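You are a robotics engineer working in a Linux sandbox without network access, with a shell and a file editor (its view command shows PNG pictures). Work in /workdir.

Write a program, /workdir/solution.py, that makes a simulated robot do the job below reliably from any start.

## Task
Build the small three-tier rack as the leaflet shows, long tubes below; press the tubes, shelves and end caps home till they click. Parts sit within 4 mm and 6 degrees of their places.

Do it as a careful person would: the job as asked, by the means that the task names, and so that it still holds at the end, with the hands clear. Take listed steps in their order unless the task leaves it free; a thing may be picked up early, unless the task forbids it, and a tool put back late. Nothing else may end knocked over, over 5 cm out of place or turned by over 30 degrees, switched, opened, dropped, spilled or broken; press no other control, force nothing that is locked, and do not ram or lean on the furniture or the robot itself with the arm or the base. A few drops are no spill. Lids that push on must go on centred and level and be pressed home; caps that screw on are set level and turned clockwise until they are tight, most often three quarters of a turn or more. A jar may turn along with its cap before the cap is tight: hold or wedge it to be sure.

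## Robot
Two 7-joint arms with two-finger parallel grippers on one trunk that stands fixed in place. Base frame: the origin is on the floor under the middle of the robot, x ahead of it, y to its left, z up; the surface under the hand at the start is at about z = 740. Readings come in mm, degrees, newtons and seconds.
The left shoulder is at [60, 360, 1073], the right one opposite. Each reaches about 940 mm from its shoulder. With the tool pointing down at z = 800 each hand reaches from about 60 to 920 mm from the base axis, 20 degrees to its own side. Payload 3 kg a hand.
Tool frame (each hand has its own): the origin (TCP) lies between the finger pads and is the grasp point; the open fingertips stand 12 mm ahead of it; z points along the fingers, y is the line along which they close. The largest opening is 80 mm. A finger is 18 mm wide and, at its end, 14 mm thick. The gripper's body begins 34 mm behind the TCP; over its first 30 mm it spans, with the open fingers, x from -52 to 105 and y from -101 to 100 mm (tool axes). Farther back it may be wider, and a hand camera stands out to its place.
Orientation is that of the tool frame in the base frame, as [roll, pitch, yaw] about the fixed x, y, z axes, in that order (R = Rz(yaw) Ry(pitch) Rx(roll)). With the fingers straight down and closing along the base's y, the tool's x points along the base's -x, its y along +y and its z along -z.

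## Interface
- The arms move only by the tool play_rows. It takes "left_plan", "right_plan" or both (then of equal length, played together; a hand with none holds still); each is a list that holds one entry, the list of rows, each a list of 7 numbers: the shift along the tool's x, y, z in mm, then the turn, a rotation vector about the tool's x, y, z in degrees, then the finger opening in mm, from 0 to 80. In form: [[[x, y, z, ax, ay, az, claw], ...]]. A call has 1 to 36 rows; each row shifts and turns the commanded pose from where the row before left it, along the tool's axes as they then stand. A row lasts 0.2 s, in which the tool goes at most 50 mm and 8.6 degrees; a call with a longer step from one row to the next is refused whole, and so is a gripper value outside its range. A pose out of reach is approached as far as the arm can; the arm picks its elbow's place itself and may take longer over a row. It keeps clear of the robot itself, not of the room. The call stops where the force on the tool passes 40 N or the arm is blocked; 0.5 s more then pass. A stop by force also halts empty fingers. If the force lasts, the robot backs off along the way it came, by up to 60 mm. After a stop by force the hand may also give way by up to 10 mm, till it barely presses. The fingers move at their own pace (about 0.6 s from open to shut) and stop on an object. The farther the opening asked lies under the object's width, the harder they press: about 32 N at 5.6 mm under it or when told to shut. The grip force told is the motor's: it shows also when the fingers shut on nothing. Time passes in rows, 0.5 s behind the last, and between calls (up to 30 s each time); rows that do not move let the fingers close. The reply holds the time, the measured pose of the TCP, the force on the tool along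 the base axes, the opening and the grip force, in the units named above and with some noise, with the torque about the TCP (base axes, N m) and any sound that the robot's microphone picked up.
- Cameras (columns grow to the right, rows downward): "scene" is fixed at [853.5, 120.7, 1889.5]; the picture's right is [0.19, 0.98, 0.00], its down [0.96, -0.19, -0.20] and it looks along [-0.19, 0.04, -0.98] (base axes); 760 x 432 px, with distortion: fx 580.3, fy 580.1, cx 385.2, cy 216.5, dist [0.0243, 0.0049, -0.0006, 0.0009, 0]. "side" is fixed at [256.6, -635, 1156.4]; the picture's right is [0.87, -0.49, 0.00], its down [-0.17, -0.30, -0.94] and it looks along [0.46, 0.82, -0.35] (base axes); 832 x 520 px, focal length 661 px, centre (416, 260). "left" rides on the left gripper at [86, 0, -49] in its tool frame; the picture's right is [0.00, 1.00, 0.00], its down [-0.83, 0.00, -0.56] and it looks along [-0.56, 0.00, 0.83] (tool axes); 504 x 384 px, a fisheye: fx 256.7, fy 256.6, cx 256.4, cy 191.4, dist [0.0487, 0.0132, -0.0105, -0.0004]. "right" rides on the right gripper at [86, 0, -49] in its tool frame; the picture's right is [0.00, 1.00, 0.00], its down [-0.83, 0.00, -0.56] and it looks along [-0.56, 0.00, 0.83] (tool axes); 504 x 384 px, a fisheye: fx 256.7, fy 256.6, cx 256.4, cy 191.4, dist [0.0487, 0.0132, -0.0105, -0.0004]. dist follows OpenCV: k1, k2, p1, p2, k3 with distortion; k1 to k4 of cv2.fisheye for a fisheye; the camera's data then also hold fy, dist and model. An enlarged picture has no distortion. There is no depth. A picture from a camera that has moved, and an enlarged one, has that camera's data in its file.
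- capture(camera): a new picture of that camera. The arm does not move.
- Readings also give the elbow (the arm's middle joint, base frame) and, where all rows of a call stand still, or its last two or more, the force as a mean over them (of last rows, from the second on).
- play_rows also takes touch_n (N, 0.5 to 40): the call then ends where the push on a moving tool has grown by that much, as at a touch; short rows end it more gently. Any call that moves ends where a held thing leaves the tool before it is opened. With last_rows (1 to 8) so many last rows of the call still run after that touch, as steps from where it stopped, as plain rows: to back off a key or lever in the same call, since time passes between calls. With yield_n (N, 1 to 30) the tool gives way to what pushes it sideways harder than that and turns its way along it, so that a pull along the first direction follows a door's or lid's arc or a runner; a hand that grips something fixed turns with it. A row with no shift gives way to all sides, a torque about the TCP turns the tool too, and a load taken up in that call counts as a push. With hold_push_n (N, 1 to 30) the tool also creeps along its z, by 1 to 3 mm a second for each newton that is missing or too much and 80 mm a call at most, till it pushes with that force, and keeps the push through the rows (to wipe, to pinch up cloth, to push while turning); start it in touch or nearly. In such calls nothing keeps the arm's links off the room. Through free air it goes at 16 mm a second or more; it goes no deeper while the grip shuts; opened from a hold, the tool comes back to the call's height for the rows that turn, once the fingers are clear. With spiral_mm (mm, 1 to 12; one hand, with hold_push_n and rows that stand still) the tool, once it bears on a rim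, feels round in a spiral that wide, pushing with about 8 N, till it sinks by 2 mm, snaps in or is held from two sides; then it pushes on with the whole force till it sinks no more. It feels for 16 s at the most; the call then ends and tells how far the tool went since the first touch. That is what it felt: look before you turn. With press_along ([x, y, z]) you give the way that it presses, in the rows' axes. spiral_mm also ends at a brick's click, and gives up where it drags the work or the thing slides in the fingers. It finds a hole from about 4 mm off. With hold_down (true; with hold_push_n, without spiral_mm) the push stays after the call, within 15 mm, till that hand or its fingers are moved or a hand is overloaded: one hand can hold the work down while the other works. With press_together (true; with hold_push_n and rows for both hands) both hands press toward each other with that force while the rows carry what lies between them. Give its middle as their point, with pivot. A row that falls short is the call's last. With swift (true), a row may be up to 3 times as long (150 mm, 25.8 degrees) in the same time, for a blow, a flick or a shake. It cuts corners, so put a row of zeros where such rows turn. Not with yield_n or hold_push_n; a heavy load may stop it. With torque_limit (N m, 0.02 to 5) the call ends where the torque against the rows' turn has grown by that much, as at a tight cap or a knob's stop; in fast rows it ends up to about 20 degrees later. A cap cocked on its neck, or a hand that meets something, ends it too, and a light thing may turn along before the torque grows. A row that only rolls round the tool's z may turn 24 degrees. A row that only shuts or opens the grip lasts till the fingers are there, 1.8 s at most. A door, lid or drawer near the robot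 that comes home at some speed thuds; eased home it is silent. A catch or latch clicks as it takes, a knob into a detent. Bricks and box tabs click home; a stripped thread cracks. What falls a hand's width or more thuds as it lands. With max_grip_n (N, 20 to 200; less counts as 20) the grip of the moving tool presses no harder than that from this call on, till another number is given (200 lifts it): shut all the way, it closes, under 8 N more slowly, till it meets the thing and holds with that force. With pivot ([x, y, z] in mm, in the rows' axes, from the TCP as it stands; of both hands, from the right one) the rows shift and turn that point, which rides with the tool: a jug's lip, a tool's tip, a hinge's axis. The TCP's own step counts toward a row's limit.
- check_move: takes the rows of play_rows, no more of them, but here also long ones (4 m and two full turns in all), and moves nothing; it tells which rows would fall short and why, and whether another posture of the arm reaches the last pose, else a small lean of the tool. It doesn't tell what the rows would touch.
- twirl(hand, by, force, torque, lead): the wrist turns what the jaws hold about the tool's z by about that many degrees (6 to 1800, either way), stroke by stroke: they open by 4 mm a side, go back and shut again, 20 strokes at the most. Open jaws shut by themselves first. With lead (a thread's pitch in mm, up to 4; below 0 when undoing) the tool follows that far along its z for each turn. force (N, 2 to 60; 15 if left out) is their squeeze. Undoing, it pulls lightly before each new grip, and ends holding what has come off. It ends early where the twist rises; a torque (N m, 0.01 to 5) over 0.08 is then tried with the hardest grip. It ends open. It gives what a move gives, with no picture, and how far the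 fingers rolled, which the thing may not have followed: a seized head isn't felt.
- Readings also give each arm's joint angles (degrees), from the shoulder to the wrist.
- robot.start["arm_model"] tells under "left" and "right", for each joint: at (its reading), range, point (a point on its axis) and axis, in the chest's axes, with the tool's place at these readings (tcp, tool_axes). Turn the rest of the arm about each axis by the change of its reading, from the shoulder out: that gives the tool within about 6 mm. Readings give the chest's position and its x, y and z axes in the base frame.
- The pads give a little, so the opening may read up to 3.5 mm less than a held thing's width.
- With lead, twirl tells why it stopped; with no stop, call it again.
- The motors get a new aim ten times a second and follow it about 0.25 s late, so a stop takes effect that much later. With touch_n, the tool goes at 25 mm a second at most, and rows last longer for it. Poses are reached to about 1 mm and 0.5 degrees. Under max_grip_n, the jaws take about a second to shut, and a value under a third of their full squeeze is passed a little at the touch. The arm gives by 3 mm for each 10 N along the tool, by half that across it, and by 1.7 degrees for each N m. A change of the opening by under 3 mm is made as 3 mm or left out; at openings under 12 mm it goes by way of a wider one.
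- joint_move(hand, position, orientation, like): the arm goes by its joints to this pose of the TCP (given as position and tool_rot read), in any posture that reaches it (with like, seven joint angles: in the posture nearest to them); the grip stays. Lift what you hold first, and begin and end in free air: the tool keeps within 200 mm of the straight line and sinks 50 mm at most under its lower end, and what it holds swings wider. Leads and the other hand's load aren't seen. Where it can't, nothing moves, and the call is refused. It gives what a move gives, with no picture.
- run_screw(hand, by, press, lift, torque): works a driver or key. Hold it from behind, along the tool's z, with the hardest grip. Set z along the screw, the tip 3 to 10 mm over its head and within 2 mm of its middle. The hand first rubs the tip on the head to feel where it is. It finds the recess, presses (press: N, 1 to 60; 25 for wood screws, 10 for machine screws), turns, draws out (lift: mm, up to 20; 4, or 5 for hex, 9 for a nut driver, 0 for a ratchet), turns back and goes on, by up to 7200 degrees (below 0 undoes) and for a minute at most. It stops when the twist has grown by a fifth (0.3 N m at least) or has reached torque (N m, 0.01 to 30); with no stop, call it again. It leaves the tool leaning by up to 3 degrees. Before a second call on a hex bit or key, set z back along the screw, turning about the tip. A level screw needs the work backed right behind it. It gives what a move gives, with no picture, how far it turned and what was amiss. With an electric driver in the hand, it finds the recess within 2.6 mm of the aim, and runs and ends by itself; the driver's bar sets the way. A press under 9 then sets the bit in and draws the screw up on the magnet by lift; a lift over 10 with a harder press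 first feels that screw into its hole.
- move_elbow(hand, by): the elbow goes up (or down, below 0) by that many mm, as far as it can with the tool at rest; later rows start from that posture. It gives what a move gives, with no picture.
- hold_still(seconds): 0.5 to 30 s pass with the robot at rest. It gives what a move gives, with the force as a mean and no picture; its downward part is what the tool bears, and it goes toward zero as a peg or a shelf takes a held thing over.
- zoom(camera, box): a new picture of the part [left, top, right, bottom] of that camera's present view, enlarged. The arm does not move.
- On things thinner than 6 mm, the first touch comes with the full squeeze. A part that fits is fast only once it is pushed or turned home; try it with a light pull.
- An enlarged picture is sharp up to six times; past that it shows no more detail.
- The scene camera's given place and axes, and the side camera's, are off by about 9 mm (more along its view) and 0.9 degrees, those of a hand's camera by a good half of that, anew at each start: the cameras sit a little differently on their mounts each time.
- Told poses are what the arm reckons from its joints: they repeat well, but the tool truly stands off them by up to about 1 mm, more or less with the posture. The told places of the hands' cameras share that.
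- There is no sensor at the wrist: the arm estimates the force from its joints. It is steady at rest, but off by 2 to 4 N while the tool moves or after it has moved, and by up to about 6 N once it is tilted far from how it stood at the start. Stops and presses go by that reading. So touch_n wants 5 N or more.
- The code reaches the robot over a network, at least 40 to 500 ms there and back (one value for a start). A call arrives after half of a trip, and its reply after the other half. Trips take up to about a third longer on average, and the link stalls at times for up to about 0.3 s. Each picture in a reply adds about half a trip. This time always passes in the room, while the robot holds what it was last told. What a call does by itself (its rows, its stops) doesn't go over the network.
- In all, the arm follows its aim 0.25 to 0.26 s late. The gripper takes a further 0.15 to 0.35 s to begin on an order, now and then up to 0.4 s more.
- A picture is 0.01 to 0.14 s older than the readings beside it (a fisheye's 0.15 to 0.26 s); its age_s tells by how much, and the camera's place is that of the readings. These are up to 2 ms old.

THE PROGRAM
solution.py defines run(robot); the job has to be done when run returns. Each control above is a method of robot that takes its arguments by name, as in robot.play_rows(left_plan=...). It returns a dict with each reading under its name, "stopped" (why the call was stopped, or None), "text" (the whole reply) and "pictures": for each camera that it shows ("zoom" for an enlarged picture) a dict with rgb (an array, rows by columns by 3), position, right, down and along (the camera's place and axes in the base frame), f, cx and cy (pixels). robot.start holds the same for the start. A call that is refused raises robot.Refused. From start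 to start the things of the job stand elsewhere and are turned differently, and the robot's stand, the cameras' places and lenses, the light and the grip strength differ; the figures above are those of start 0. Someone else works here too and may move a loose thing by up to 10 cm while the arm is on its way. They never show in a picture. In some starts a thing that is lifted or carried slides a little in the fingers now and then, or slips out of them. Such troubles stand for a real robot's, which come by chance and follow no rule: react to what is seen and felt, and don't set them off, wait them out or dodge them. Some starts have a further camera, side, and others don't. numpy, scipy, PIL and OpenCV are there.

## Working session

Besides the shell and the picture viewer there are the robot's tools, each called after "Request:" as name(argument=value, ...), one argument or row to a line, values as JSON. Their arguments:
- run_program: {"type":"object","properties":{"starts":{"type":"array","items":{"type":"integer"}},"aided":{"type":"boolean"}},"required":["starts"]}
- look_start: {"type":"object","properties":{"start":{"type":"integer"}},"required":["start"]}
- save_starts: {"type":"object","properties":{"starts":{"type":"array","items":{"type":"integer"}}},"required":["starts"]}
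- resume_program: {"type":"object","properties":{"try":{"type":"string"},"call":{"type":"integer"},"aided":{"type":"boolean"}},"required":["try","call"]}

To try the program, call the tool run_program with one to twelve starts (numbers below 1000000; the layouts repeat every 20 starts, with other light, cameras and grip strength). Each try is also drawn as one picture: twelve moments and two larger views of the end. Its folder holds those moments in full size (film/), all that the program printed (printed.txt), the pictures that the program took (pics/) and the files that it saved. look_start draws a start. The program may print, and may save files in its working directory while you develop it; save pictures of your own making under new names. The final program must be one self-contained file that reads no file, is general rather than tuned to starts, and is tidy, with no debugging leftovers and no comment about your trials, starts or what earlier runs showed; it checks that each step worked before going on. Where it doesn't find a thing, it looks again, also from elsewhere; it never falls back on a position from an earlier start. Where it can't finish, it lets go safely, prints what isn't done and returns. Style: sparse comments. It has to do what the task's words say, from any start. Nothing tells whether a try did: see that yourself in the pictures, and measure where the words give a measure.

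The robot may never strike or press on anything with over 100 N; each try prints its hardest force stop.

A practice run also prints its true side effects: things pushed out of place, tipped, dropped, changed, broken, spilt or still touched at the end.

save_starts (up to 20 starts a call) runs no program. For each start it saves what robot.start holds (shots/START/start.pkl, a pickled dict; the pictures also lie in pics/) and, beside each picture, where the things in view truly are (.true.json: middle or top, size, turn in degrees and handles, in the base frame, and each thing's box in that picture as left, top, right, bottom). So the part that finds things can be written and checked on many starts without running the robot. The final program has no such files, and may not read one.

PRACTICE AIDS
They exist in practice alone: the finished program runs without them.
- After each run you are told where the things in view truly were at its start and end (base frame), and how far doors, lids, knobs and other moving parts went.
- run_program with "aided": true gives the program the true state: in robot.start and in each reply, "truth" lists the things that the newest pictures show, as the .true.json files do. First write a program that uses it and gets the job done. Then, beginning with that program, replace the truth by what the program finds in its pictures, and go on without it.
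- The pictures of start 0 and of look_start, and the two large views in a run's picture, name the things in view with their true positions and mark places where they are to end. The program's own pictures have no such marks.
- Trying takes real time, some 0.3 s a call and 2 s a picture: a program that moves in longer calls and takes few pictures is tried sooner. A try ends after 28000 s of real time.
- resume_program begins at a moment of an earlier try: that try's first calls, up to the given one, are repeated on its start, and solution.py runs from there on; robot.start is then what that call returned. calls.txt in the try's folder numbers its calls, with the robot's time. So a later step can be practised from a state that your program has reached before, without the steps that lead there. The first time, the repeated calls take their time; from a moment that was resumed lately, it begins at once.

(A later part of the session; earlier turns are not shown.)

```bash
cd /workdir && cat src/e_plan.py
```

```text
# ---------------------------------------------------------------- what stands where

@dataclass(eq=False)
class Grip:
    spot: tuple
    yaws: tuple
    opening: float
    widths: tuple
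    hover: float


GRIPS = {PANEL: Grip((0, 0, 46), (90,), 30, (1.2, 4.5), 70), CAP: Grip((0, 0, 15), (90,), 42, (20, 25), 55),
         **{kind: Grip((105, 0, 24), (-90, 90), 13, (5.5, 9.5), 65) for kind in SHELVES},
         **{kind: Grip((0, 0, kind.height - 15), (90,), 30, (7, 11), 45) for kind in TUBES}}
BY_SLEEVE = Grip((0, 52, 44), (60, 90, 120, 240, 270, 300), 34, (15, 19.5), 70)


def alike(kind, T):
    """The poses in which a part of that kind looks the same."""
    return np.array([T @ flat(0, 0, 0, turn) for turn in range(0, 360, 10 if kind in ROUND else 180)])


def grasps(part, grip, tilt=0):
    return np.concatenate([alike(part.kind, part.T) @ down(grip.spot, yaw, tilt) for yaw in grip.yaws])


@dataclass
class Rack:
    """The topmost shelf of the rack, with the parts on it in that shelf's frame."""
    deck: Part
    fittings: tuple = ()

    def solids(self, *kinds):
        return [solid for part in self.fittings if part.kind in kinds for solid in part.model]

    @property
    def model(self):
        return self.deck.kind.model + self.solids(LONG, SHORT)

    @property
    def clutter(self):
        return placed(self.solids(PANEL, CAP), self.deck.T)

    @property
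    def surface(self):
        boxes = [Box((-114, -61, TABLE - self.deck.T[2, 3]), (114, 61, CLOTH_HEIGHT))]
        boxes += [Box((x - 7, y - 7, CLOTH_HEIGHT), (x + 7, y + 7, SOCKET_HEIGHT)) for x, y in SOCKETS]
        return apply(self.deck.T, np.vstack([box.surface() for box in boxes] + [part.surface for part in self.fittings]))

    @property
    def post_top(self):
        return max(part.T[2, 3] + part.kind.height for part in self.fittings)

    def seats(self, kind):
        """Where parts of that kind are still missing, in the deck's frame."""
        if kind in TUBES:
            seats = [flat(x, y, SOCKET_HEIGHT - SOCKET_DEPTH) for x, y in SOCKETS]
        elif kind is PANEL:
            seats = [flat(x, 0, SOCKET_HEIGHT) for x in (-105, 105)]
        elif kind is CAP:
            seats = [flat(x, y, SOCKET_HEIGHT - CAP_DEPTH) for x, y in SOCKETS]
        else:
            seats = [flat(0, 0, self.post_top - SOCKET_DEPTH)]
        return [seat for seat in seats if not any(norm(seat[:3, 3] - part.T[:3, 3]) < 1 for part in self.fittings)]

    def entry(self, kind):
        """How far over its seat a part first meets the rack."""
        return self.post_top - SOCKET_HEIGHT if kind is PANEL else CAP_DEPTH if kind is CAP else SOCKET_DEPTH

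    def shortfall(self, kind):
        """How far over its seat a panel is let go, as the hand can't go down between long tubes."""
        return max(0, self.entry(kind) - GRIPS[PANEL].spot[2] - 35) if kind is PANEL else 0

    def goal(self, kind, seat):
        return raised(self.deck.T @ seat, self.shortfall(kind))

    def plus(self, kind, seat):
        if kind in SHELVES:
            return Rack(Part(kind, self.deck.T @ seat))
        return Rack(self.deck, (*self.fittings, Part(kind, seat)))


def distance_map(free):
    """Distance to the nearest cell that isn't free; negative inside such cells."""
    inside, outside = (cv2.distanceTransform(mask.astype(np.uint8), cv2.DIST_L2, 5) for mask in (free, ~free))
    return CELL * (inside - outside)


class Room:
    """The table top, and what may stand up beside it (a wall) and on its far side (the leaflet, leaning back)."""

    def __init__(self, top, swept):
        self.top = top
        self.edge_distance = distance_map(top)
        spanned = GRID[0, top.any(0), 1]
        self.sides = min(spanned.min(), swept[0]), max(spanned.max(), swept[1])
        behind = np.cumsum(top[::-1], axis=0)[::-1] == 0
        self.far_distance = distance_map(~(behind & top.any(0)))
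        self.known_spots = {}

    def clearance(self, points):
        y = points[..., 1]
        leant = points[..., :2] - 0.3 * (points[..., 2:] - TABLE) * [1, 0]
        return np.minimum(np.minimum(y - self.sides[0], self.sides[1] - y), self.far_distance[cells(leant)])

    def spots(self, kind, *groups):
        """Level poses all over the table, with their distances from its edge, its far side and each group of parts."""
        if kind not in self.known_spots:
            poses = np.array([flat(x, y, TABLE, turn) for x, y in GRID[::6, ::6][self.edge_distance[::6, ::6] > 25]
                              for turn in ((0,) if kind is CAP else range(0, 180, 15)) if 340 < x < 840])
            covered = cells(apply_each(poses, kind.surface[kind.surface[:, 2] == 0]))
            inside = self.edge_distance[covered].min(1) > 20
            self.known_spots[kind] = poses[inside], (covered[0][inside], covered[1][inside])
        poses, covered = self.known_spots[kind]
        fields = [self.edge_distance, self.far_distance] + [distance_map(~footprint(group, 0)) for group in groups]
        return poses, [field[covered].min(1) for field in fields]


@dataclass
class World:
    room: Room
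    parts: list
    rack: Rack = None

    def of(self, *kinds):
        return [part for part in self.parts if part.kind in kinds]

    def without(self, *parts):
        return World(self.room, [part for part in self.parts if part not in parts], self.rack)

    def with_rack(self, rack):
        return World(self.room, self.parts, rack)

    def with_part(self, part):
        """The world once that part is set down; the black shelf then is the rack."""
        if part.kind is BLACK:
            return self.with_rack(Rack(part))
        return World(self.room, self.parts + [part], self.rack)

    def clearances(self, arm, poses, opening, load=None):
        """For each tool pose the gap (up to 30) to the things on the table, and the gap to the room."""
        things = np.vstack([thing.surface for thing in self.parts + [self.rack] if thing] + [[0, 0, 0]])
        solids = [(box, HERE) for box in gripper_boxes(opening) + HAND_EXTRAS]
        solids += [(load.kind.box, load.T)] if load else []
        corners = np.vstack([apply(pose, box.corners()) for box, pose in solids])
        reached, balls = apply_each(poses, corners), arm.balls(poses)
        near = things[((things > reached.min((0, 1)) - 30) & (things < reached.max((0, 1)) + 30)).all(1)]
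        local = apply_each(inv(poses), near)
        close = ((local > corners.min(0) - 30) & (local < corners.max(0) + 30)).all(2)
        gaps = np.full(close.shape, 30.0)
        gaps[close] = np.min([box.distance(apply(inv(pose), local[close])) for box, pose in solids], axis=0)
        forearm = KDTree(things).query(balls[:, :3])[0].min(1) - 72
        walls = np.minimum(self.room.clearance(reached).min(1), self.room.clearance(balls[:, :2]).min(1) - 60)
        return np.minimum(gaps.min(1, initial=30), forearm), walls

    def costs(self, arm, poses, opening, hover=0.0):
        """How poor each pose is for reach and room; infinite where it can't be taken."""
        poses = np.array(poses)
        cost = np.maximum(arm.posture(poses)[2], arm.posture(flat(0, 0, hover) @ poses)[2])
        apart = norm(poses[:, :2, 3] - arm.home[:2, 3] * [1, -1], axis=1)
        cost += np.where(apart < 230, np.inf, 2 * ramp(apart, 330, 230) + ramp(arm.sign * poses[:, 1, 3], 0, -240))
        able = np.isfinite(cost)
        if able.any():
            gaps, walls = self.clearances(arm, poses[able], opening)
            cost[able] += np.where((gaps < 2) | (walls < -10), np.inf,
                                   6 * ramp(gaps, 16, 2) ** 2 + 8 * ramp(walls, 45, -10) ** 2)
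        return cost

    def take_cost(self, arm, part):
        grip = GRIPS[part.kind]
        return self.costs(arm, grasps(part, grip), grip.opening, grip.hover).min()

    def best_goal(self, arm, load, goal, grip):
        """The cost of bringing a load (in the tool's frame) to the goal, and the best of the poses that look alike."""
        goals = alike(load.kind, goal)
        cost = self.costs(arm, goals @ inv(load.T), grip.opening, hover=50)
        return cost.min(), goals[cost.argmin()]

    def route(self, arm, goal):
        """Waypoints that go up and across, clear of everything, and end over the goal."""
        start = arm.pose
        hub = np.array([540, 170 * arm.sign, max(start[2, 3], goal[2, 3])])
        ways = [[goal], [frame(goal[:3, 3], start[:3, :3]), goal], [frame(start[:3, 3], goal[:3, :3]), goal],
                [frame(hub, start[:3, :3]), frame(hub, goal[:3, :3]), goal]]
        best_cost, best = np.inf, None
        for detour, way in enumerate(ways):
            if detour >= best_cost:
                break
            poses = [start]
            for T in way:
                poses += arm.line(poses[-1], T)
            poses = self.over_things(arm, np.array(poses))
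            walls = self.clearances(arm, poses, arm.read("grip_width"), arm.load)[1]
            tighter = max(0, min(walls[0], walls[-1], 40) - walls.min())
            cost = detour + tighter / 3 + 30 * np.isinf(arm.posture(poses)[2][1:]).sum()
            if cost < best_cost:
                best_cost, best = cost, list(poses)
        if best_cost > 100:
            raise Trouble(f"no way for the {arm.side} arm")
        return best

    def over_things(self, arm, poses):
        """Raises a path until the hand and its load pass over everything, in one arch."""
        lowest = arm.load.surface if arm.load else [[0, 0, 12]]
        hanging = poses[0, 2, 3] - apply(poses[0], lowest)[:, 2].min()
        poses[:, 2, 3] = np.maximum(poses[:, 2, 3], TABLE + 62 + hanging)
        low = np.arange(len(poses))
        for _ in range(30):
            low = low[self.clearances(arm, poses[low], max(arm.opening, arm.read("grip_width")), arm.load)[0] < 24]
            if not len(low):
                break
            poses[low, 2, 3] += 14
        z = np.pad(poses[:, 2, 3], 1, "edge")
        z = np.max([z[:-2], z[1:-1], z[2:]], axis=0)
        poses[:, 2, 3] = np.minimum(np.maximum.accumulate(z), np.maximum.accumulate(z[::-1])[::-1])
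        return poses


# ---------------------------------------------------------------- planning

TILTS = (0, 8, -8, 15, -15, 20, -20, 25, -25, 30)


@dataclass
class Move:
    """One hand takes a part to `goal`: onto a seat of the rack, or, with no seat, onto the table."""
    cost: float = np.inf
    arm: Arm = None
    part: Part = None
    grip: Grip = None
    grasp: np.ndarray = None
    goal: np.ndarray = None
    seat: np.ndarray = None

    def __bool__(self):
        return bool(np.isfinite(self.cost))

    def __lt__(self, other):
        return self.cost < other.cost


class Slot:
    """A seat for a panel or cap, in the world as it will be when its turn comes."""

    def __init__(self, arms, world, kind, seat, due):
        self.arms, self.world, self.kind, self.seat, self.due = arms, world, kind, seat, due
        load = Part(kind, inv(grasps(Part(kind, HERE), GRIPS[kind])[0]))
        costs = [world.best_goal(arm, load, world.rack.goal(kind, seat), GRIPS[kind])[0] for arm in arms]
        self.extras = np.minimum(costs, 50) - min(*costs, 50)

    def strain(self, part, T):
        """How much harder than need be it is to fill this seat with the part if that stands at T."""
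        others = self.world.without(part)
        return min(50, *(others.take_cost(arm, Part(self.kind, T)) + extra for arm, extra in zip(self.arms, self.extras)))


def spread_out(poses, cost, count, apart):
    """Indices of the cheapest poses, leaving out those much like an earlier one."""
    cost = cost.copy()
    while count and np.isfinite(cost.min(initial=np.inf)):
        k, count = cost.argmin(), count - 1
        yield k
        near = norm(poses[:, :2, 3] - poses[k, :2, 3], axis=1) < apart
        cost[near] += np.where(abs(wrap(yaw_of(poses[near]) - yaw_of(poses[k]), 180)) < 25, np.inf, 0.7)


class Planner:
    def __init__(self, arms):
        self.arms = arms

    def move(self, world, part, goal, seat=None, arms=None):
        """The best hand and grasp for bringing the part to the goal."""
        kind, others, best = part.kind, world.without(part), Move()
        grips = [GRIPS[kind]] + [BY_SLEEVE] * (kind is PANEL and seat is None)
        for grip, tilt, arm in product(grips, TILTS, arms or self.arms):
            extra = abs(tilt) / (10 if kind in TUBES else 4) + 3 * (grip is BY_SLEEVE)
            if extra >= best.cost:
                continue
            options = grasps(part, grip, tilt)
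            costs = others.costs(arm, options, grip.opening, grip.hover) + extra
            for k in np.argsort(costs)[:1 if kind in ROUND else 4]:
                if costs[k] < best.cost:
                    cost = costs[k] + others.best_goal(arm, Part(kind, inv(options[k]) @ part.T), goal, grip)[0]
                    best = min(best, Move(cost, arm, part, grip, options[k], goal, seat))
        return best

    def pairing(self, world, todo):
        """Gives each panel and cap the slot that suits it. Returns (part, slot, strain) for each."""
        rack, slots, pairs = world.rack, [], []
        for step, kind in enumerate(todo):
            if kind in (PANEL, CAP) and (step == 0 or todo[step - 1] is not kind):
                later = World(world.room, world.of(BLOCK, *todo[step:]), rack)
                slots += [Slot(self.arms, later, kind, seat, step == 0) for seat in rack.seats(kind)]
            rack = rack.plus(kind, rack.seats(kind)[0])
        for kind in (PANEL, CAP):
            parts, own = world.of(kind), [slot for slot in slots if slot.kind is kind]
            if parts and own:
                strains = np.array([[slot.strain(part, part.T) for slot in own] for part in parts])
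                pairs += [(parts[i], own[j], strains[i, j]) for i, j in zip(*linear_sum_assignment(strains))]
        return pairs

    def aside(self, world, part, slot, deck, most=np.inf):
        """Moves a panel or cap to a free spot, off the deck's place, from where its slot is easy to fill."""
        poses, (edge, far, apart, clear) = world.room.spots(part.kind, world.without(part).parts, [deck])
        rough = (4 * ramp(apart, 75, 25) + 4 * ramp(clear, 190, 70) + 2 * ramp(edge, 50, 20) + 3 * ramp(far, 130, 50)
                 + norm(poses[:, :2, 3] - part.xy, axis=1) / 400 + np.where((apart < 25) | (clear < 45), np.inf, 0))
        best = Move()
        for arm in self.arms:
            reach = norm(poses[:, :2, 3] - arm.shoulder[:2], axis=1)
            cost = rough + 3 * ramp(reach, 660, 790) + 3 * ramp(reach, 430, 340) + np.where(reach > 820, np.inf, 0)
            strains = {k: slot.strain(part, poses[k]) for k in spread_out(poses, cost, 20, 30)}
            for k in sorted((k for k in strains if strains[k] < most), key=lambda k: cost[k] + strains[k])[:3]:
                extra = cost[k] / 2 + min(strains[k], 12)
                if extra < best.cost:
                    move = self.move(world, part, poses[k], arms=[arm])
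                    best = min(best, replace(move, cost=move.cost + extra))
        return best

    def move_base(self, world, site, todo):
        """Clears the site, frees the black shelf if need be, and then brings it there."""
        base, deck = world.of(BLACK)[0], Part(BLACK, site)
        in_the_way = [part for part in world.of(PANEL, CAP)
                      if BLACK.box.distance(apply(inv(site), part.surface) * [1, 1, 0]).min() < 25]
        if not in_the_way:
            move = self.move(world, base, site)
            if move.cost < 7:
                return move
            in_the_way = [part for part in world.of(PANEL, CAP)
                          if self.move(world.without(part), base, site).cost < move.cost - 3]
            if not in_the_way:
                return move
        for part, slot, _ in self.pairing(world.without(base).with_part(deck), todo):
            move = part in in_the_way and self.aside(world, part, slot, deck)
            if move:
                return move
        return Move()

    def next_move(self, world, site, todo):
        if not world.rack:
            return self.move_base(world, site, todo)
        kind, rack = todo[0], world.rack
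        pairs = self.pairing(world, todo) if kind in (PANEL, CAP) or not rack.fittings else []
        for part, slot, strain in pairs:
            move = strain > 6 and self.aside(world, part, slot, rack.deck, min(strain - 3, 5))
            if move:
                return move
        choices = [[(part, slot.seat) for part, slot, _ in pairs if slot.due]]
        if kind in TUBES and world.of(kind):
            shoulder = min((arm.shoulder for arm in self.arms), key=lambda s: norm(s[:2] - world.of(kind)[0].xy))
            farthest = max(rack.seats(kind), key=lambda seat: norm((rack.deck.T @ seat)[:3, 3] - shoulder))
            choices.append(product(world.of(kind), [farthest]))
        for choice in choices + [product(world.of(kind), rack.seats(kind))]:
            move = min((self.move(world, part, rack.goal(kind, seat), seat) for part, seat in choice), default=Move())
            if move:
                return move
        return Move()

    def rehearse(self, world, site, todo, limit):
        """The number of parts that would be left over with the rack at that site, and the cost of the whole job."""
        total = 0
        while todo and total < limit:
            move = self.next_move(world, site, todo)
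            if not move:
                break
            total += 2 + move.cost + max(move.cost - 6, 0)
            world = world.without(move.part)
            if move.seat is None:
                world = world.with_part(Part(move.part.kind, move.goal))
            else:
                world, todo = world.with_rack(world.rack.plus(todo[0], move.seat)), todo[1:]
        return len(todo), total

    def choose_site(self, world, todo):
        """A place for the rack that both hands reach well and that needs little clearing."""
        base = world.of(BLACK)[0]
        groups = [world.of(BLOCK), world.of(BLUE, RED)] + [[part] for part in world.of(PANEL, CAP)]
        poses, (edge, far, block, shelves, *gaps) = world.room.spots(BLACK, *groups)
        sockets = apply_each(poses, [(x, y, 0) for x, y in SOCKETS])[..., :2]
        left, right = (norm(sockets - arm.shoulder[:2], axis=2) for arm in self.arms)
        cost = (6 * ramp(right.max(1), 700, 790) ** 2 + 4 * ramp(left.max(1), 700, 800) ** 2
                + 4 * ramp(np.minimum(left, right).min(1), 470, 380) + 5 * ramp(block, 130, 40) ** 2
                + 4 * ramp(shelves, 120, 30) ** 2 + 2 * ramp(edge, 50, 20) + 4 * ramp(far, 170, 90)
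                + sum(0.7 * ramp(gap, 90, 60) + 0.5 * (gap < 30) for gap in gaps)
                + norm(poses[:, :2, 3] - base.xy, axis=1) / 300 + abs(wrap(yaw_of(poses) - yaw_of(base.T), 180)) / 150)
        cost[(block < 35) | (shelves < 25) | (right.max(1) > 830) | (left.max(1) > 850)] = np.inf
        best, site = (np.inf, 400), None
        for tried, k in enumerate(spread_out(poses, cost, 16, 40)):
            if best[0] == 0 and tried >= (3 if best[1] < 130 else 6):
                break
            outcome = self.rehearse(world, poses[k], todo, 400 if best[0] else best[1])
            log('site', poses[k, :2, 3], yaw_of(poses[k]), cost[k], *outcome)
            if outcome < best:
                best, site = outcome, poses[k]
        if site is None:
            raise Trouble("no place for the rack")
        return site
```

```bash
cd /workdir && cat src/f_job.py
```

```text
# ---------------------------------------------------------------- the job

LOOKOUTS = [(480, 370, -12), (660, 370, 0), (640, 90, 0), (470, 90, -12)]
LOOKOUT_HEIGHT = 1100
STEPS = [LONG] * 4 + [PANEL] * 2 + [BLUE] + [SHORT] * 4 + [PANEL] * 2 + [RED] + [CAP] * 4


def around(T, low, high):
    return apply(T, Box(low, high).corners())


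class Job:
    def __init__(self, robot):
        self.arms = [Arm(robot, "left"), Arm(robot, "right")]
        self.world = None
        self.todo = list(STEPS)
        self.resting = None

    # ------------------------------------------------------------ getting about

    def park(self, arm):
        if not arm.parked:
            arm.follow(self.world.route(arm, arm.home) if self.world else [arm.home])
            arm.straighten()
            arm.parked = True

    def travel(self, arm, goal, rest=2):
        for other in self.arms:
            if other is not arm:
                self.park(other)
        arm.follow(self.world.route(arm, goal) if self.world else [goal])
        arm.straighten()
        arm.follow([goal], rest=rest)

    # ------------------------------------------------------------ looking

    def wide_views(self, shift=0):
        views = []
        for arm in self.arms:
            for x, y, tilt in LOOKOUTS:
                self.travel(arm, down((x + shift, (y - shift) * arm.sign, LOOKOUT_HEIGHT), 0, tilt))
                views.append(arm.look())
        return views

    def take_stock(self, views):
        """Finds the table and all that is still to be fitted."""
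        keep_views(self, views)  # dev
        rack = self.world and self.world.rack
        blockers, taken = [], np.zeros(GRID.shape[:2], bool)
        if rack:
            self.find_rack(Survey(views).nearest(rack.deck.T, 1)[0])
            top = rack.surface[:, 2].max() - TABLE
            blockers = [(Box((-114, -61, 0), (114, 61, top)), raised(rack.deck.T, TABLE - rack.deck.T[2, 3]))]
            taken |= footprint(rack.deck, 40)
        survey, parts, missing = Survey(views, blockers), [], []
        for kind in [kind for kind in (RED, BLUE) if kind in self.todo] + [BLOCK] + [BLACK] * (not rack):
            T = survey.find_large(kind, taken)
            if T is None:
                missing.append(kind)
            else:
                parts.append(Part(kind, T))
                taken |= footprint(parts[-1], 40)
        standing = parts + [rack.deck] if rack else parts
        room = self.world.room if rack else Room(survey.table_top(parts), (-540, 540))
        allowed = room.edge_distance > 6
        for part in standing:
            allowed &= ~footprint(part, 8)
        for block in [part for part in parts if part.kind is BLOCK]:
            found = sorted(survey.find_tubes(block), key=lambda f: -f[0])
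            for kind in TUBES:
                parts += [tube for quality, tube in found if tube.kind is kind and quality > 0.1][:self.todo.count(kind)]
        solids = [solid for part in parts for solid in part.model]
        parts += survey.find_small(allowed, solids, self.todo.count(PANEL), self.todo.count(CAP))
        self.world = World(room, parts, rack)
        missing += [kind for kind in (LONG, SHORT, PANEL, CAP) if len(self.world.of(kind)) < self.todo.count(kind)]
        show_world(self, survey)  # dev
        return missing

    def survey(self, wanted=None):
        views = []
        for shift in (0, 45, -35):
            views += self.wide_views(shift)
            missing = [kind.name for kind in self.take_stock(views) if not wanted or kind in wanted]
            if not missing:
                break
            print("Not found yet:", ", ".join(missing))
        return views

    def calibrate(self, arm, target, fittings=()):
        """Measures how the hand's camera is mounted by looking at one thing from several sides."""
        model = target.kind.model + [solid for part in fittings for solid in placed(part.model, inv(target.T))]
        height = max(part.kind.height for part in [target, *fittings])
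        centre, T, sightings = target.T[:3, 3] + UP * height / 2, target.T, []
        options = list(product(range(-80, 81, 10), (0, 10, 20, 30), (24, 34)))
        poses = []
        for turn, tilt, slant in options:
            R = down((0, 0, 0), arm.heading(centre) + turn, tilt)[:3, :3]
            ray = R @ [-np.sin(np.radians(slant)), 0, np.cos(np.radians(slant))]
            poses.append(frame(centre - (225 + height / 3) * ray - R @ arm.mount[:3, 3], R))
        costs = self.world.costs(arm, poses, arm.opening)
        costs[np.array(poses)[:, 2, 3] < TABLE + height + 45] = np.inf
        for wanted in ((0, 0, 24), (-80, 0, 24), (0, 30, 24), (80, 0, 24)):
            self.travel(arm, poses[np.argmin(costs + norm((np.array(options) - wanted) / (5, 3, 6), axis=1))])
            x, y = np.array(target.kind.size[:2]) / 2 + 12
            view = arm.look(around(T, (-x, -y, 0), (x, y, height)))
            guesses = [T] + [search(view, model, T, 14, 2, (-1.5, 0, 1.5), (lift,)) for lift in (-6, 0, 6)]
            seen, quality = max((fit([view], model, guess, [9] * 3 + [1] * 3, (8, 6, 4, 3, 2)) for guess in guesses),
                                key=lambda found: found[1])
            show(view, 'cal', quality, (model, seen))  # dev
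            if quality > 0.5:
                points, tangents = view.outline(model, seen)
                sightings.append((view, points, *view.edges_near(seen, points, tangents, 2)))
                arm.error[:], T = solve_mounting(sightings, model, T, arm.error)
            log('mount', arm.side, arm.error, T[:3, 3], yaw_of(T), quality)
        if len(sightings) < 3:
            raise Trouble(f"the {target.kind.name} isn't where it was")

    def find_rack(self, view, blockers=(), wide=True):
        rack = self.world.rack
        model, T = rack.model, rack.deck.T
        T, quality = locate([view], model, T, 6, 1, blockers=[*blockers, *rack.clutter])
        if quality < 0.33 and wide:
            T = search(view, model, rack.deck.T, 110, 5, range(-48, 49, 4), blockers=blockers)
            T, quality = locate([view], model, T, 6, 3, blockers=blockers)
        show(view, 'rack', quality, (model, T))  # dev
        log('rack', quality, T[:3, 3], yaw_of(T), T[:3, 3] - rack.deck.T[:3, 3])
        if quality < 0.33:
            raise Trouble("the rack isn't where it was")
        rack.deck.T = flat(*T[:2, 3], rack.deck.T[2, 3], yaw_of(T))

    def measure_load(self, arm, view):
        load = arm.load
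        model = placed(load.kind.model, load.T)
        T, quality = fit([view], model, view.tool, (2, 0.7, 2, 0.7, 2, 0.5), (9, 6, 4, 3, 2, 2))
        show(view, 'held', quality, (model, T))  # dev
        log('held', load.kind.name, quality, untwist(inv(view.tool) @ T))
        if quality < 0.2:
            raise Trouble(f"the {load.kind.name} sits badly in the fingers")
        load.T = inv(view.tool) @ T @ load.T

    # ------------------------------------------------------------ handling

    def pick(self, plan):
        arm, part, kind, grip = plan.arm, plan.part, plan.part.kind, GRIPS[plan.part.kind]
        log('PICK', kind.name, arm.side, part.xy, plan.cost, yaw_of(plan.grasp), 180 - lean_of(plan.grasp))
        offset = inv(part.T) @ plan.grasp
        arm.opening = grip.opening
        self.travel(arm, raised(plan.grasp, grip.hover))
        view = arm.look(apply(part.T, kind.box.corners()) + 8 * np.sign(kind.box.corners()) * [1, 1, 0] @ part.T[:3, :3].T)
        others = self.world.without(part)
        blockers = [solid for other in others.parts if norm(other.xy - part.xy) < 220 for solid in other.model]
        T, quality = locate([view], kind.model, part.T, 7, 0 if kind in (LONG, SHORT, CAP) else 3.5,
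                            blockers=blockers, silhouette=kind.dark)
        show(view, 'pick', quality, (kind.model, T))  # dev
        log('seen', kind.name, quality, T[:3, 3], yaw_of(T), T[:3, 3] - part.T[:3, 3])
        if quality < 0.38:
            raise Trouble(f"the {kind.name} isn't where it was")
        part.T = flat(*T[:2, 3], part.T[2, 3], yaw_of(T))
        grasp = part.T @ offset
        above = raised(grasp, kind.height - grip.height + 20)
        arm.follow([above], 15)
        if arm.lower(above, grasp, 5) > 3:
            raise Trouble(f"the fingers met something over the {kind.name}")
        arm.set_opening(0)
        if not arm.holds(kind):
            arm.set_opening(grip.opening)
            raise Trouble(f"the fingers missed the {kind.name}")
        held = inv(arm.pose) @ part.T
        held[1, 3] -= apply(held, offset[:3, 3])[1]
        arm.load, self.world = Part(kind, held), others
        arm.lift(32, 12)
        return arm

    def set_down(self, arm, goal):
        load = arm.load
        goal = self.world.best_goal(arm, load.kind, load.T, [goal])[1]
        self.travel(arm, raised(goal, 30) @ inv(load.T))
        self.measure_load(arm, arm.look(apply(arm.pose, load.surface)))
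        tool = goal @ inv(load.T)
        if arm.lower(raised(tool, 25), raised(tool, -1), 4, 6) > 5:
            raise Trouble(f"something is under the {load.kind.name}")
        T = arm.pose @ load.T
        arm.release()
        self.world.parts.append(Part(load.kind, flat(*T[:2, 3], TABLE, yaw_of(T))))
        arm.lift(load.kind.height + 10, 15)
        return self.world.parts[-1]

    # ------------------------------------------------------------ making room

    def set_aside(self, part, future):
        """Moves a panel or cap to a free spot from which it can be fitted when the rack stands as `future`."""
        others = self.world.without(part)
        fixed = others.parts + [others.rack.deck] if others.rack else others.parts
        poses, (edge, far, apart, clear) = others.spots(part.kind, [fixed, [future.deck]], 20)
        reach = np.min([norm(poses[:, :2, 3] - arm.shoulder[:2], axis=1) for arm in self.arms], axis=0)
        cost = (4 * ramp(apart, 75, 25) + 4 * ramp(clear, 190, 70) + 2 * ramp(edge, 50, 20) + 3 * ramp(far, 130, 50)
                + 3 * ramp(reach, 640, 760) + 3 * ramp(reach, 430, 340) + norm(poses[:, :2, 3] - part.xy, axis=1) / 400)
        cost[(edge < 20) | (apart < 25) | (clear < 70)] = np.inf
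        seats = [future.deck.T @ flat(x, 0, SOCKET_HEIGHT) for x in (-105, 105)]
        for _ in range(25):
            k = cost.argmin()
            if np.isinf(cost[k]):
                break
            cost[norm(poses[:, :2, 3] - poses[k, :2, 3], axis=1) < 30] += 1
            cost[k] = np.inf
            if self.access(others.with_rack(future), Part(part.kind, poses[k])) < 8:
                plan = self.world.plan(self.arms, part, [poses[k]], (0, 12, -12, 20, -20))
                if np.isfinite(plan.cost):
                    log('ASIDE', part.kind.name, part.xy, poses[k, :2, 3], yaw_of(poses[k]))
                    return self.set_down(self.pick(plan), poses[k])
        raise Trouble(f"no free spot for the {part.kind.name}")

    def access(self, world, part):
        """How hard the part is to take in that world, with a hand that also reaches the rack."""
        middle = world.rack.deck.T[:3, 3]
        return min(world.without(part).costs(arm, grasps(part, [0]), GRIPS[part.kind].opening, 70).min()
                   for arm in self.arms if norm(middle[:2] - arm.shoulder[:2]) < 800)

    def rehearse(self, world, site):
        """The cost of fitting all tubes and shelves with the rack at that site."""
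        world, total = world.with_rack(Rack(Part(BLACK, site), [])), 0
        for kind in (LONG, LONG, LONG, LONG, BLUE, SHORT, SHORT, SHORT, SHORT, RED):
            plan, seat = self.next_fitting(world, kind)
            total += plan.cost
            if np.isinf(total):
                break
            world = world.without(plan.part).with_rack(Rack(world.rack.deck, world.rack.fittings))
            world.rack.add(kind, seat)
        return total

    def choose_site(self, base):
        """A place for the rack that both hands reach well and that needs little clearing."""
        world = self.world.without(base, *self.world.of(PANEL, CAP))
        small = self.world.of(PANEL, CAP)
        groups = [world.of(BLOCK), world.of(BLUE, RED)] + [[part] for part in small]
        poses, (edge, far, block, shelves, *gaps) = world.spots(BLACK, groups, 15)
        sockets = np.einsum("nij,kj->nki", poses[:, :2, :2], SOCKETS) + poses[:, None, :2, 3]
        left, right = (norm(sockets - arm.shoulder[:2], axis=2) for arm in self.arms)
        cost = (6 * ramp(right.max(1), 700, 790) ** 2 + 4 * ramp(left.max(1), 700, 800) ** 2
                + 4 * ramp(np.minimum(left, right).min(1), 470, 380) + 5 * ramp(block, 130, 40) ** 2
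                + 4 * ramp(shelves, 120, 30) ** 2 + 2 * ramp(edge, 50, 20) + 4 * ramp(far, 170, 90)
                + sum(0.7 * ramp(gap, 90, 60) + 0.5 * (gap < 30) for gap in gaps)
                + norm(poses[:, :2, 3] - base.xy, axis=1) / 300 + abs(wrap(yaw_of(poses) - yaw_of(base.T), 180)) / 150)
        cost[(edge < 20) | (block < 35) | (shelves < 25) | (right.max(1) > 800) | (left.max(1) > 820)] = np.inf
        options = []
        for attempt in range(14):
            k = cost.argmin()
            if np.isinf(cost[k]) or attempt >= 3 and options:
                break
            total = world.plan(self.arms, base, [poses[k]]).cost
            total += self.rehearse(world, poses[k]) / 4 if np.isfinite(total) else 0
            log('site', poses[k, :2, 3], yaw_of(poses[k]), cost[k], total)
            if np.isfinite(total):
                options.append((total + cost[k], poses[k]))
            cost[(norm(poses[:, :2, 3] - poses[k, :2, 3], axis=1) < 35)
                 & (abs(wrap(yaw_of(poses) - yaw_of(poses[k]), 180)) < 20)] = np.inf
        if not options:
            raise Trouble("no place for the rack")
        return min(options, key=lambda option: option[0])[1]

    def place_base(self):
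        if not self.world.of(BLACK):
            raise Trouble("the black shelf isn't in sight")
        base = self.world.of(BLACK)[0]
        site = self.choose_site(base)
        future = Rack(Part(BLACK, site), []).grown(LONG, BLUE, SHORT, RED, CAP)
        for part in self.world.of(PANEL, CAP):
            if BLACK.box.distance(apply(inv(site), part.surface) * [1, 1, 0]).min() < 30:
                self.set_aside(part, future)
        plan = self.world.plan(self.arms, base, [site])
        while np.isinf(plan.cost):
            small = self.world.of(PANEL, CAP)
            freed = [self.world.without(part).plan(self.arms, base, [site]).cost for part in small]
            if np.isinf(min(freed, default=np.inf)):
                raise Trouble("the black shelf can't be taken")
            self.set_aside(small[np.argmin(freed)], future)
            plan = self.world.plan(self.arms, base, [site])
        base = self.set_down(self.pick(plan), site)
        self.world = self.world.without(base).with_rack(Rack(base, []))

    def clear_around_rack(self):
        """Moves off the panels and caps that the growing rack would shut in."""
        for kind, stages, gone in ((PANEL, (LONG, BLUE, SHORT), (LONG, SHORT)),
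                                   (CAP, (LONG, BLUE, SHORT, RED, CAP), (LONG, SHORT, BLUE, RED, PANEL))):
            future = self.world.rack.grown(*stages)
            for part in self.world.of(kind):
                if self.access(self.world.without(*self.world.of(*gone)).with_rack(future), part) > 8:
                    self.set_aside(part, future)

    # ------------------------------------------------------------ fitting

    def next_fitting(self, world, kind):
        """The plan and the seat for the next part of that kind. Far seats come first, while they are easy to reach."""
        rack, best = world.rack, (Plan(np.inf), None)
        for part in world.of(kind):
            shoulder = min((arm.shoulder[:2] for arm in self.arms), key=lambda s: norm(s - part.xy))
            seats = sorted(rack.seats(kind), key=lambda seat: -norm((rack.deck.T @ seat)[:2, 3] - shoulder))
            for seat in seats if kind in (PANEL, CAP) else seats[:1]:
                plan = world.plan(self.arms, part, [raised(rack.deck.T @ seat, self.shortfall(rack, kind))])
                if plan.cost < best[0].cost:
                    best = plan, seat
        return best

    @staticmethod
    def shortfall(rack, kind):
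        """How far over its seat a panel is let go, as the hand can't go down between long tubes."""
        return max(0, rack.post_top - SOCKET_HEIGHT - GRIPS[PANEL].height - 35) if kind is PANEL else 0

    def align(self, arm, seat, gap):
        """Hovers over the seat, measures load and rack in one picture, and returns the tool pose that seats the load."""
        rack, load = self.world.rack, arm.load
        lift = self.shortfall(rack, load.kind)
        goal = raised(self.world.best_goal(arm, load.kind, load.T, [raised(rack.deck.T @ seat, lift)])[1], -lift)
        seat = inv(rack.deck.T) @ goal
        self.travel(arm, raised(goal, gap) @ inv(load.T))
        x, y = np.array(load.kind.size[:2]) / 2 + 25
        for _ in range(4):
            view = arm.look(around(rack.deck.T @ seat, (-x, -y, 10 - seat[2, 3]), (x, y, gap + load.kind.height)))
            self.measure_load(arm, view)
            held = arm.pose @ load.T
            self.find_rack(view, placed(load.kind.model, held), wide=False)
            goal = rack.deck.T @ seat
            turn = untwist(inv(goal) @ held)[3:]
            log('align', turn, goal[:3, 3] - held[:3, 3])
            if load.kind in SHELVES:
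                askew = max(abs(turn[2]) / 0.3, norm(turn[:2]) / 0.8)
            else:
                askew = max(abs(turn[2]) / 0.7 * (load.kind is PANEL), norm(turn[:2]) / (3 if load.kind is CAP else 1.2))
            if askew < 1 and norm(goal[:2, 3] - held[:2, 3]) < 5:
                break
            arm.follow([raised(goal, gap) @ inv(load.T)], 10, rest=2)
            held = arm.pose @ load.T
        return frame(goal[:3, 3] - held[:3, 3]) @ arm.pose

    def insert(self, arm, seat):
        """Brings the load onto its seat and lets go. Returns whether it has clicked."""
        rack, kind = self.world.rack, arm.load.kind
        entry = {PANEL: rack.post_top - SOCKET_HEIGHT if kind is PANEL else 0, CAP: CAP_DEPTH}.get(kind, SOCKET_DEPTH)
        gap, stop = entry + (25 if kind is CAP else 9), max(self.shortfall(rack, kind), 1.5)
        for attempt in range(3):
            tool = self.align(arm, seat, gap)
            arm.follow([raised(tool, entry + 3)], 8)
            short = arm.lower(raised(tool, entry + 3), raised(tool, stop), 3)
            log('short', short, arm.read('force'), arm.read('wrist_torque'))
            if short < (2.5 if kind is CAP else 6) and (kind not in SHELVES or self.lies_level(arm, seat)):
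                break
            arm.follow([raised(tool, gap)], 8)
        else:
            raise Trouble(f"the {kind.name} won't go onto its seat")
        clicked = False
        if kind in (LONG, SHORT, CAP):
            arm.follow([raised(arm.pose, -13)], 1.5, touch_n=13 if kind is CAP else 19)
            clicked = arm.heard_snap()
            log('press', clicked, arm.pose[2, 3] - tool[2, 3], arm.read('force'))
        arm.release()
        arm.follow([raised(tool, entry * (kind is PANEL) + 45)], 15)
        return clicked

    def lies_level(self, arm, seat):
        self.measure_load(arm, arm.look(apply(arm.pose, arm.load.surface)))
        held = arm.pose @ arm.load.T
        log('level', lean_of(held), held[2, 3] - (self.world.rack.deck.T @ seat)[2, 3])
        return lean_of(held) < 2 and held[2, 3] - (self.world.rack.deck.T @ seat)[2, 3] < 5.5

    def press(self, kind, seat):
        """Presses a resting part home with shut fingertips."""
        rack = self.world.rack
        top = rack.deck.T @ seat @ flat(0, 0, CLOTH_HEIGHT if kind in SHELVES else kind.height)
        poses = np.array([down(top[:3, 3] + 12 * UP, yaw) for yaw in range(0, 360, 10)])
        options = [(self.world.costs(arm, poses, 0, 45) + arm.parked, arm) for arm in self.arms]
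        costs, arm = min(options, key=lambda option: option[0].min())
        tool = poses[costs.argmin()]
        arm.opening = 0
        self.travel(arm, raised(tool, 45), rest=0)
        clicked = False
        for force in (28, 35):
            arm.follow([raised(tool, 14)], 15)
            arm.lower(raised(tool, 14), raised(tool, -16), 2, force)
            clicked = arm.heard_snap()
            log('pressed', clicked, arm.pose[2, 3] - tool[2, 3], arm.read('force'))
            if clicked:
                break
        arm.follow([raised(tool, 45)], 15)
        return clicked

    def fit_next(self):
        kind, rack = self.todo[0], self.world.rack
        arm = next((arm for arm in self.arms if arm.load), None)
        if not arm:
            if not self.world.of(kind):
                raise Trouble(f"no {kind.name} in sight")
            plan, self.seat = self.next_fitting(self.world, kind)
            if np.isinf(plan.cost):
                raise Trouble(f"no way to take a {kind.name}")
            arm = self.pick(plan)
        clicked = self.insert(arm, self.seat)
        if kind is not PANEL and not clicked and not self.press(kind, self.seat):
            raise Trouble(f"the {kind.name} didn't click")
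        rack.add(kind, self.seat)
        self.todo.pop(0)
        log('DONE', kind.name, len(self.todo))

    # ------------------------------------------------------------ the whole

    def recover(self):
        for arm in self.arms:
            if not arm.parked:
                arm.lift(40, 12)
        arm = next((arm for arm in self.arms if arm.load), None)
        if not arm:
            self.survey()
        elif self.world.rack:
            arm.lift(min(80, 1130 - arm.pose[2, 3]))
            arm.follow([arm.pose], rest=2)
            self.find_rack(arm.look(), placed(arm.load.kind.model, arm.pose @ arm.load.T))

    def persist(self, step):
        for attempt in range(4):
            try:
                if attempt:
                    self.recover()
                return step()
            except Trouble as trouble:
                print("Trouble:", trouble)
                log('TROUBLE', str(trouble))
        raise Trouble("too many troubles")

    def calibrate_hands(self):
        for arm, kind in zip(self.arms, (BLACK, BLOCK)):
            if not self.world.of(kind):
                raise Trouble(f"the {kind.name} isn't in sight")
            self.calibrate(arm, self.world.of(kind)[0], self.world.of(*TUBES) if kind is BLOCK else ())

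    def build(self):
        views = self.survey(wanted=(BLACK, BLOCK))
        self.persist(self.calibrate_hands)
        if self.take_stock(views):
            self.survey()
        checkpoint(self, views)  # dev
        self.persist(self.place_base)
        self.persist(self.clear_around_rack)
        while self.todo:
            self.persist(self.fit_next)


def run(robot):
    job = Job(robot)
    try:
        job.build()
        print("The rack is built.")
    except Trouble as trouble:
        print(f"Stopped: {trouble}. Not fitted:", ", ".join(kind.name for kind in job.todo))
    for arm in job.arms:
        job.park(arm)
```

```bash
cd /workdir && cat src/z_dev.py dev/mock.py dev/build.py dev/lib.py dev/tile.py; ls runs | tail -30
```

```text
import pickle, time, sys, os
np.set_printoptions(precision=2, suppress=True, linewidth=200)
LOG = open('log.txt', 'w')
T0, COUNT, CLOCK, TRUTH = time.time(), [0], [0], {}
def log(*a): print(f'[{CLOCK[0]:.0f}|{time.time()-T0:.0f}]', *[x if isinstance(x, (str, bool)) else np.round(x, 2) for x in a], flush=True, file=LOG)
def trace(arm, goal, options):
    r = arm.reading; CLOCK[0] = r['time_s']; e = untwist(inv(goal) @ arm.pose)
    extra = {k: v for k, v in r.items() if not k.startswith(('left', 'right', 'chest')) and k not in ('text', 'pictures', 'time_s', 'stopped', 'truth') and not k.startswith(('hardest', 'stops so'))}
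    q = arm.read('joint angles')
    if extra or r['stopped'] or norm(e[:3]) > 2.5 or norm(e[3:]) > 1 or abs(q[4]) > 45:
        log('   ..', arm.side, arm.pose[:3, 3], e, arm.read('force'), arm.read('grip_width'), (r['stopped'] or '')[:90], str(extra or '')[:200], str(q) if abs(q[4]) > 45 else '')
def show(view, tag, quality, *items):
    COUNT[0] += 1; im = np.ascontiguousarray(view.picture['rgb'][:, :, ::-1])
    for model, T in items:
        P, _ = view.outline(model, T)
        for u in view.project(apply(T, P)): cv2.circle(im, (int(u[0] * 16), int(u[1] * 16)), 12, (0, 255, 255), -1, cv2.LINE_AA, 4)
    cv2.putText(im, f'{quality:.2f}', (4, im.shape[0] - 8), 0, .6, (255, 0, 255), 2)
    cv2.imwrite(f'o{COUNT[0]:03d}_{tag}.jpg', im); log('   pic', f'o{COUNT[0]:03d}_{tag}')
    if SAVE: pickle.dump((view.picture, view.tool, view.error.copy(), view.gripper[1][0].lo[1], [T for _, T in items]), open(f'o{COUNT[0]:03d}_{tag}.pkl', 'wb'))
def show_world(job, S):
    w = job.world; COUNT[0] += 1
    im = np.dstack([S.layer('dark', 26), S.layer('table', 0) * .4 + w.room.top * .3, S.layer('wood', 24) * .5 + S.layer('red', 24)]) * 255; im = np.ascontiguousarray(im.clip(0, 255).astype(np.uint8))
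    for p in w.parts + ([w.rack.deck] if w.rack else []):
        c = (apply(p.T, p.kind.box.corners()[[0, 2, 6, 4]])[:, :2] - ORIGIN) / CELL; cv2.polylines(im, [np.int32(c[:, ::-1].round())], True, (255, 255, 255), 1)
    cv2.imwrite(f'o{COUNT[0]:03d}_map.png', im[::-1, ::-1])
    log('WORLD', f'o{COUNT[0]:03d}', str([(p.kind.name[:5], *np.round(p.xy).astype(int).tolist()) for p in w.parts]))
def keep_views(job, views):
    pickle.dump(([(v.picture, v.tool, 0 if v.error is job.arms[0].error else 1) for v in views], [a.error for a in job.arms], TRUTH), open(f'survey{COUNT[0]:03d}.pkl', 'wb'))
def checkpoint(job, views):
    w = job.world; pickle.dump((w.room.top, [(p.kind.name, p.T) for p in w.parts], TRUTH), open('world.pkl', 'wb'))
    if STOP == 'survey': raise Trouble('checkpoint')
_look = Arm.look
class Spy:
    def __init__(s, r): s.r = r
    def __getattr__(s, k):
        f = getattr(s.r, k)
        if not callable(f) or k == 'Refused': return f
        def g(**a):
            r = f(**a)
            if k in ('capture', 'zoom'):
                for t in r.get('truth') or []: TRUTH[(t['name'], tuple(t['centre']))] = t
                LAST[:] = r.get('truth') or []
            return r
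        return g
LAST = []
_run = run
def run(robot):
    try: _run(Spy(robot))
    except Exception:
        import traceback; traceback.print_exc(file=LOG); LOG.flush(); print('CRASH', traceback.format_exc().splitlines()[-1])
exec(open('/workdir/dev/lib.py').read())
import traceback
KINDS={k.name:k for k in (BLACK,BLUE,RED,LONG,SHORT,PANEL,CAP,BLOCK)}
S0=pickle.load(open('/workdir/shots/0/start.pkl','rb'))
class Mock:
    class Refused(Exception): pass
    def __init__(s):
        s.start=dict(S0); s.P={'left':down((470,90,1100)),'right':down((470,-90,1100))}; s.P['left']=down((390,390,1130)); s.w={'left':80,'right':80}; s.rows=0; s.start.update(s.read()); s.paths=[]
    def read(s):
        r={'stopped':None,'heard':'snap','time_s':0}
        for k,T in s.P.items():
            r.update({k+'_position':T[:3,3].copy(),k+'_tool_rot':Rotation.from_matrix(T[:3,:3]).as_euler('xyz',degrees=True),k+'_grip_width':s.w[k],k+'_joint angles':[0]*7,k+'_force':np.zeros(3),k+'_wrist_torque':np.zeros(3)})
        return r
    def play_rows(s,left_plan=None,right_plan=None,**o):
        k='left' if left_plan else 'right'; rows=(left_plan or right_plan)[0]; assert len(rows)<=36
        path=[]
        for r in rows:
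            assert norm(r[:3])<=50 and norm(r[3:6])<=8.6,r
            s.P[k]=s.P[k]@twist(r[:6]); s.w[k]=r[6]; s.rows+=1; path.append(s.P[k])
        s.hook(k,np.array(path))
        return s.read()
class Dummy:
    def __init__(s,T): s.tool=T
Arm.look=lambda s,points=None: Dummy(s.pose)
Arm.holds=lambda s,k: True
def locate(views,model,T,*a,**k): return T,.9
def fit(views,model,T,*a,**k): return T,.9
def load_world(d):
    top,parts,T=pickle.load(open(d+'/world.pkl','rb'))
    return World(Room(top,(-540,540)),[Part(KINDS[n],P) for n,P in parts])
def draw(w,extra=()):
    im=np.dstack([w.room.top*70]*3).astype(np.uint8); col={BLACK:(255,255,255),BLUE:(255,128,0),RED:(0,0,255),PANEL:(0,255,0),CAP:(0,255,255)}
    for p,c,th in [(p,col.get(p.kind,(0,128,255)),1) for p in w.parts]+list(extra):
        q=(apply(p.T,p.kind.box.corners()[[0,2,6,4]])[:,:2]-ORIGIN)/CELL; cv2.polylines(im,[np.int32(q[:,::-1].round())],True,c,th)
    return np.ascontiguousarray(im[::-1,::-1][40:,20:-20])
def trial(d,verb=False):
    VERB[0]=False; L=[]
    def lg(*a):
        L.append(a)
        if verb and a[0] not in('seen','held','rack','align','short','press','pressed','level','DONE'): print('   ',*[x if isinstance(x,(str,bool)) else np.round(x,1) for x in a])
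    globals()['log']=lg
    r=Mock(); job=Job(r); job.world=load_world(d); w0=World(job.world.room,[Part(p.kind,p.T.copy()) for p in job.world.parts]); bad=[0]; wall=[99]
    def hook(k,path):
        a=job.arms[k=='right']; bad[0]+=int(np.isinf(a.posture(path)[2]).sum()); wall[0]=min(wall[0],job.world.without(*job.world.parts).with_rack(None).clearances(a,path,a.opening,a.load)[1].min())
    r.hook=hook; t=time.time(); msg='ok'; extra=[]
    try:
        job.place_base(); t1=time.time()-t; job.clear_around_rack()
        extra=[(Part(BLACK,job.world.rack.deck.T),(255,0,255),2)]+[(Part(p.kind,p.T),(255,0,255),1) for p in job.world.of(PANEL,CAP) if not any(norm(p.xy-q.xy)<1 for q in w0.parts)]
        while job.todo: job.fit_next()
    except Trouble as e: msg='FAIL '+str(e)+f' ({len(job.todo)} left)'
    picks=[a for a in L if a[0]=='PICK']
    print(d[-7:],msg,f'{time.time()-t:.0f}s rows',r.rows,'asides',sum(a[0]=='ASIDE' for a in L),'unreach',bad[0],'wall',round(wall[0]),' '.join(f'{a[1][0] if a[1][:2] not in("bl","si") else a[1][:3]}{a[2][0].upper()}{a[4]:.0f}'+(f'/{a[6]:.0f}' if a[6]>1 else '') for a in picks),flush=True)
    im=draw(w0,extra); cv2.putText(im,d[-2:],(5,20),0,.6,(255,255,255),1); return im
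if __name__=='__main__':
    ds=[d for d in sorted(glob.glob('/workdir/runs/02[56]_*')) if len(sys.argv)<2 or d[-2:] in sys.argv[1:]]
    if len(ds)>2:
        from multiprocessing import Pool
        ims=Pool(2).map(trial,ds,1)
    else: ims=[trial(d,True) for d in ds]
    while len(ims)%4: ims.append(ims[0]*0)
    cv2.imwrite('/workdir/v/mock.png',np.vstack([np.hstack(ims[i:i+4]) for i in range(0,len(ims),4)]))
import sys,re,glob
mode=sys.argv[1] if len(sys.argv)>1 else 'dev'
s=''.join(open(f).read() for f in sorted(glob.glob('/workdir/src/[a-y]_*.py')))
if mode=='final':
    s=''.join(l for l in s.splitlines(True) if not l.strip().startswith('log(') and not l.rstrip().endswith('# dev'))
else:
    s+=open('/workdir/src/z_dev.py').read()+f"STOP={mode!r}\nSAVE={'save' in sys.argv}\n"
open('/workdir/solution.py','w').write(s); compile(s,'solution.py','exec'); print(len(s.splitlines()),'lines')
import sys,pickle,json,glob,time,os
exec(''.join(open(f).read() for f in sorted(glob.glob('/workdir/src/[a-y]_*.py'))))
np.set_printoptions(precision=2,suppress=True,linewidth=180)
VERB=[True]
def log(*a):
    if VERB[0]: print('   ',*[x if isinstance(x,(str,bool)) else np.round(x,2) for x in a])
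def show(*a): pass
trace=show_world=keep_views=checkpoint=show
def from_pics(d):
    E={k:np.zeros(6) for k in('left','right')}; V=[]; RC=Rotation.from_matrix(np.c_[[0,1,0],[-.8269,0,-.5624],[-.5624,0,.8269]]).as_matrix()
    for f in sorted(glob.glob(d+'/pics/*.json')):
        side=f.split('_')[-1][:-5]
        if side in E and '/000_' not in f:
            p=json.load(open(f)); p['rgb']=cv2.imread(f[:-5]+'.png')[:,:,::-1].copy()
            V.append(View(p,camera_pose(p)@inv(frame((86,0,-49.4),RC)),80,E[side]))
    return V
def overlay(view,*items,z=1):
    im=cv2.resize(np.ascontiguousarray(view.picture['rgb'][:,:,::-1]),None,fx=z,fy=z,interpolation=cv2.INTER_CUBIC)
    for model,T in items:
        P,_=view.outline(model,T)
        for u in (view.project(apply(T,P))+.5)*z-.5: cv2.circle(im,(int(u[0]*16),int(u[1]*16)),10,(0,255,255),-1,cv2.LINE_AA,4)
    return im
import cv2,sys,numpy as np
# tile.py out cols width files...
out,cols,w=sys.argv[1],int(sys.argv[2]),int(sys.argv[3]); ims=[]
for f in sys.argv[4:]:
    im=cv2.imread(f); im=cv2.resize(im,(w,int(im.shape[0]*w/im.shape[1])),interpolation=cv2.INTER_AREA if im.shape[1]>w else cv2.INTER_CUBIC)
    cv2.putText(im,f.split('/')[-1][:-4],(4,16),0,0.5,(0,255,255),1); ims.append(im)
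h=max(i.shape[0] for i in ims); ims=[np.pad(i,((0,h-i.shape[0]),(0,0),(0,0))) for i in ims]
while len(ims)%cols: ims.append(np.zeros_like(ims[0]))
cv2.imwrite(out,np.vstack([np.hstack(ims[i:i+cols]) for i in range(0,len(ims),cols)]))
021_start40
021_start41
022_start40
022_start41
022_start43
022_start49
023_start41
024_start41
025_start40
025_start41
025_start42
025_start43
025_start44
025_start45
025_start46
025_start47
025_start48
025_start49
026_start50
026_start51
026_start52
026_start53
026_start54
026_start55
026_start56
026_start57
026_start58
026_start59
027_start53
027_start56
```

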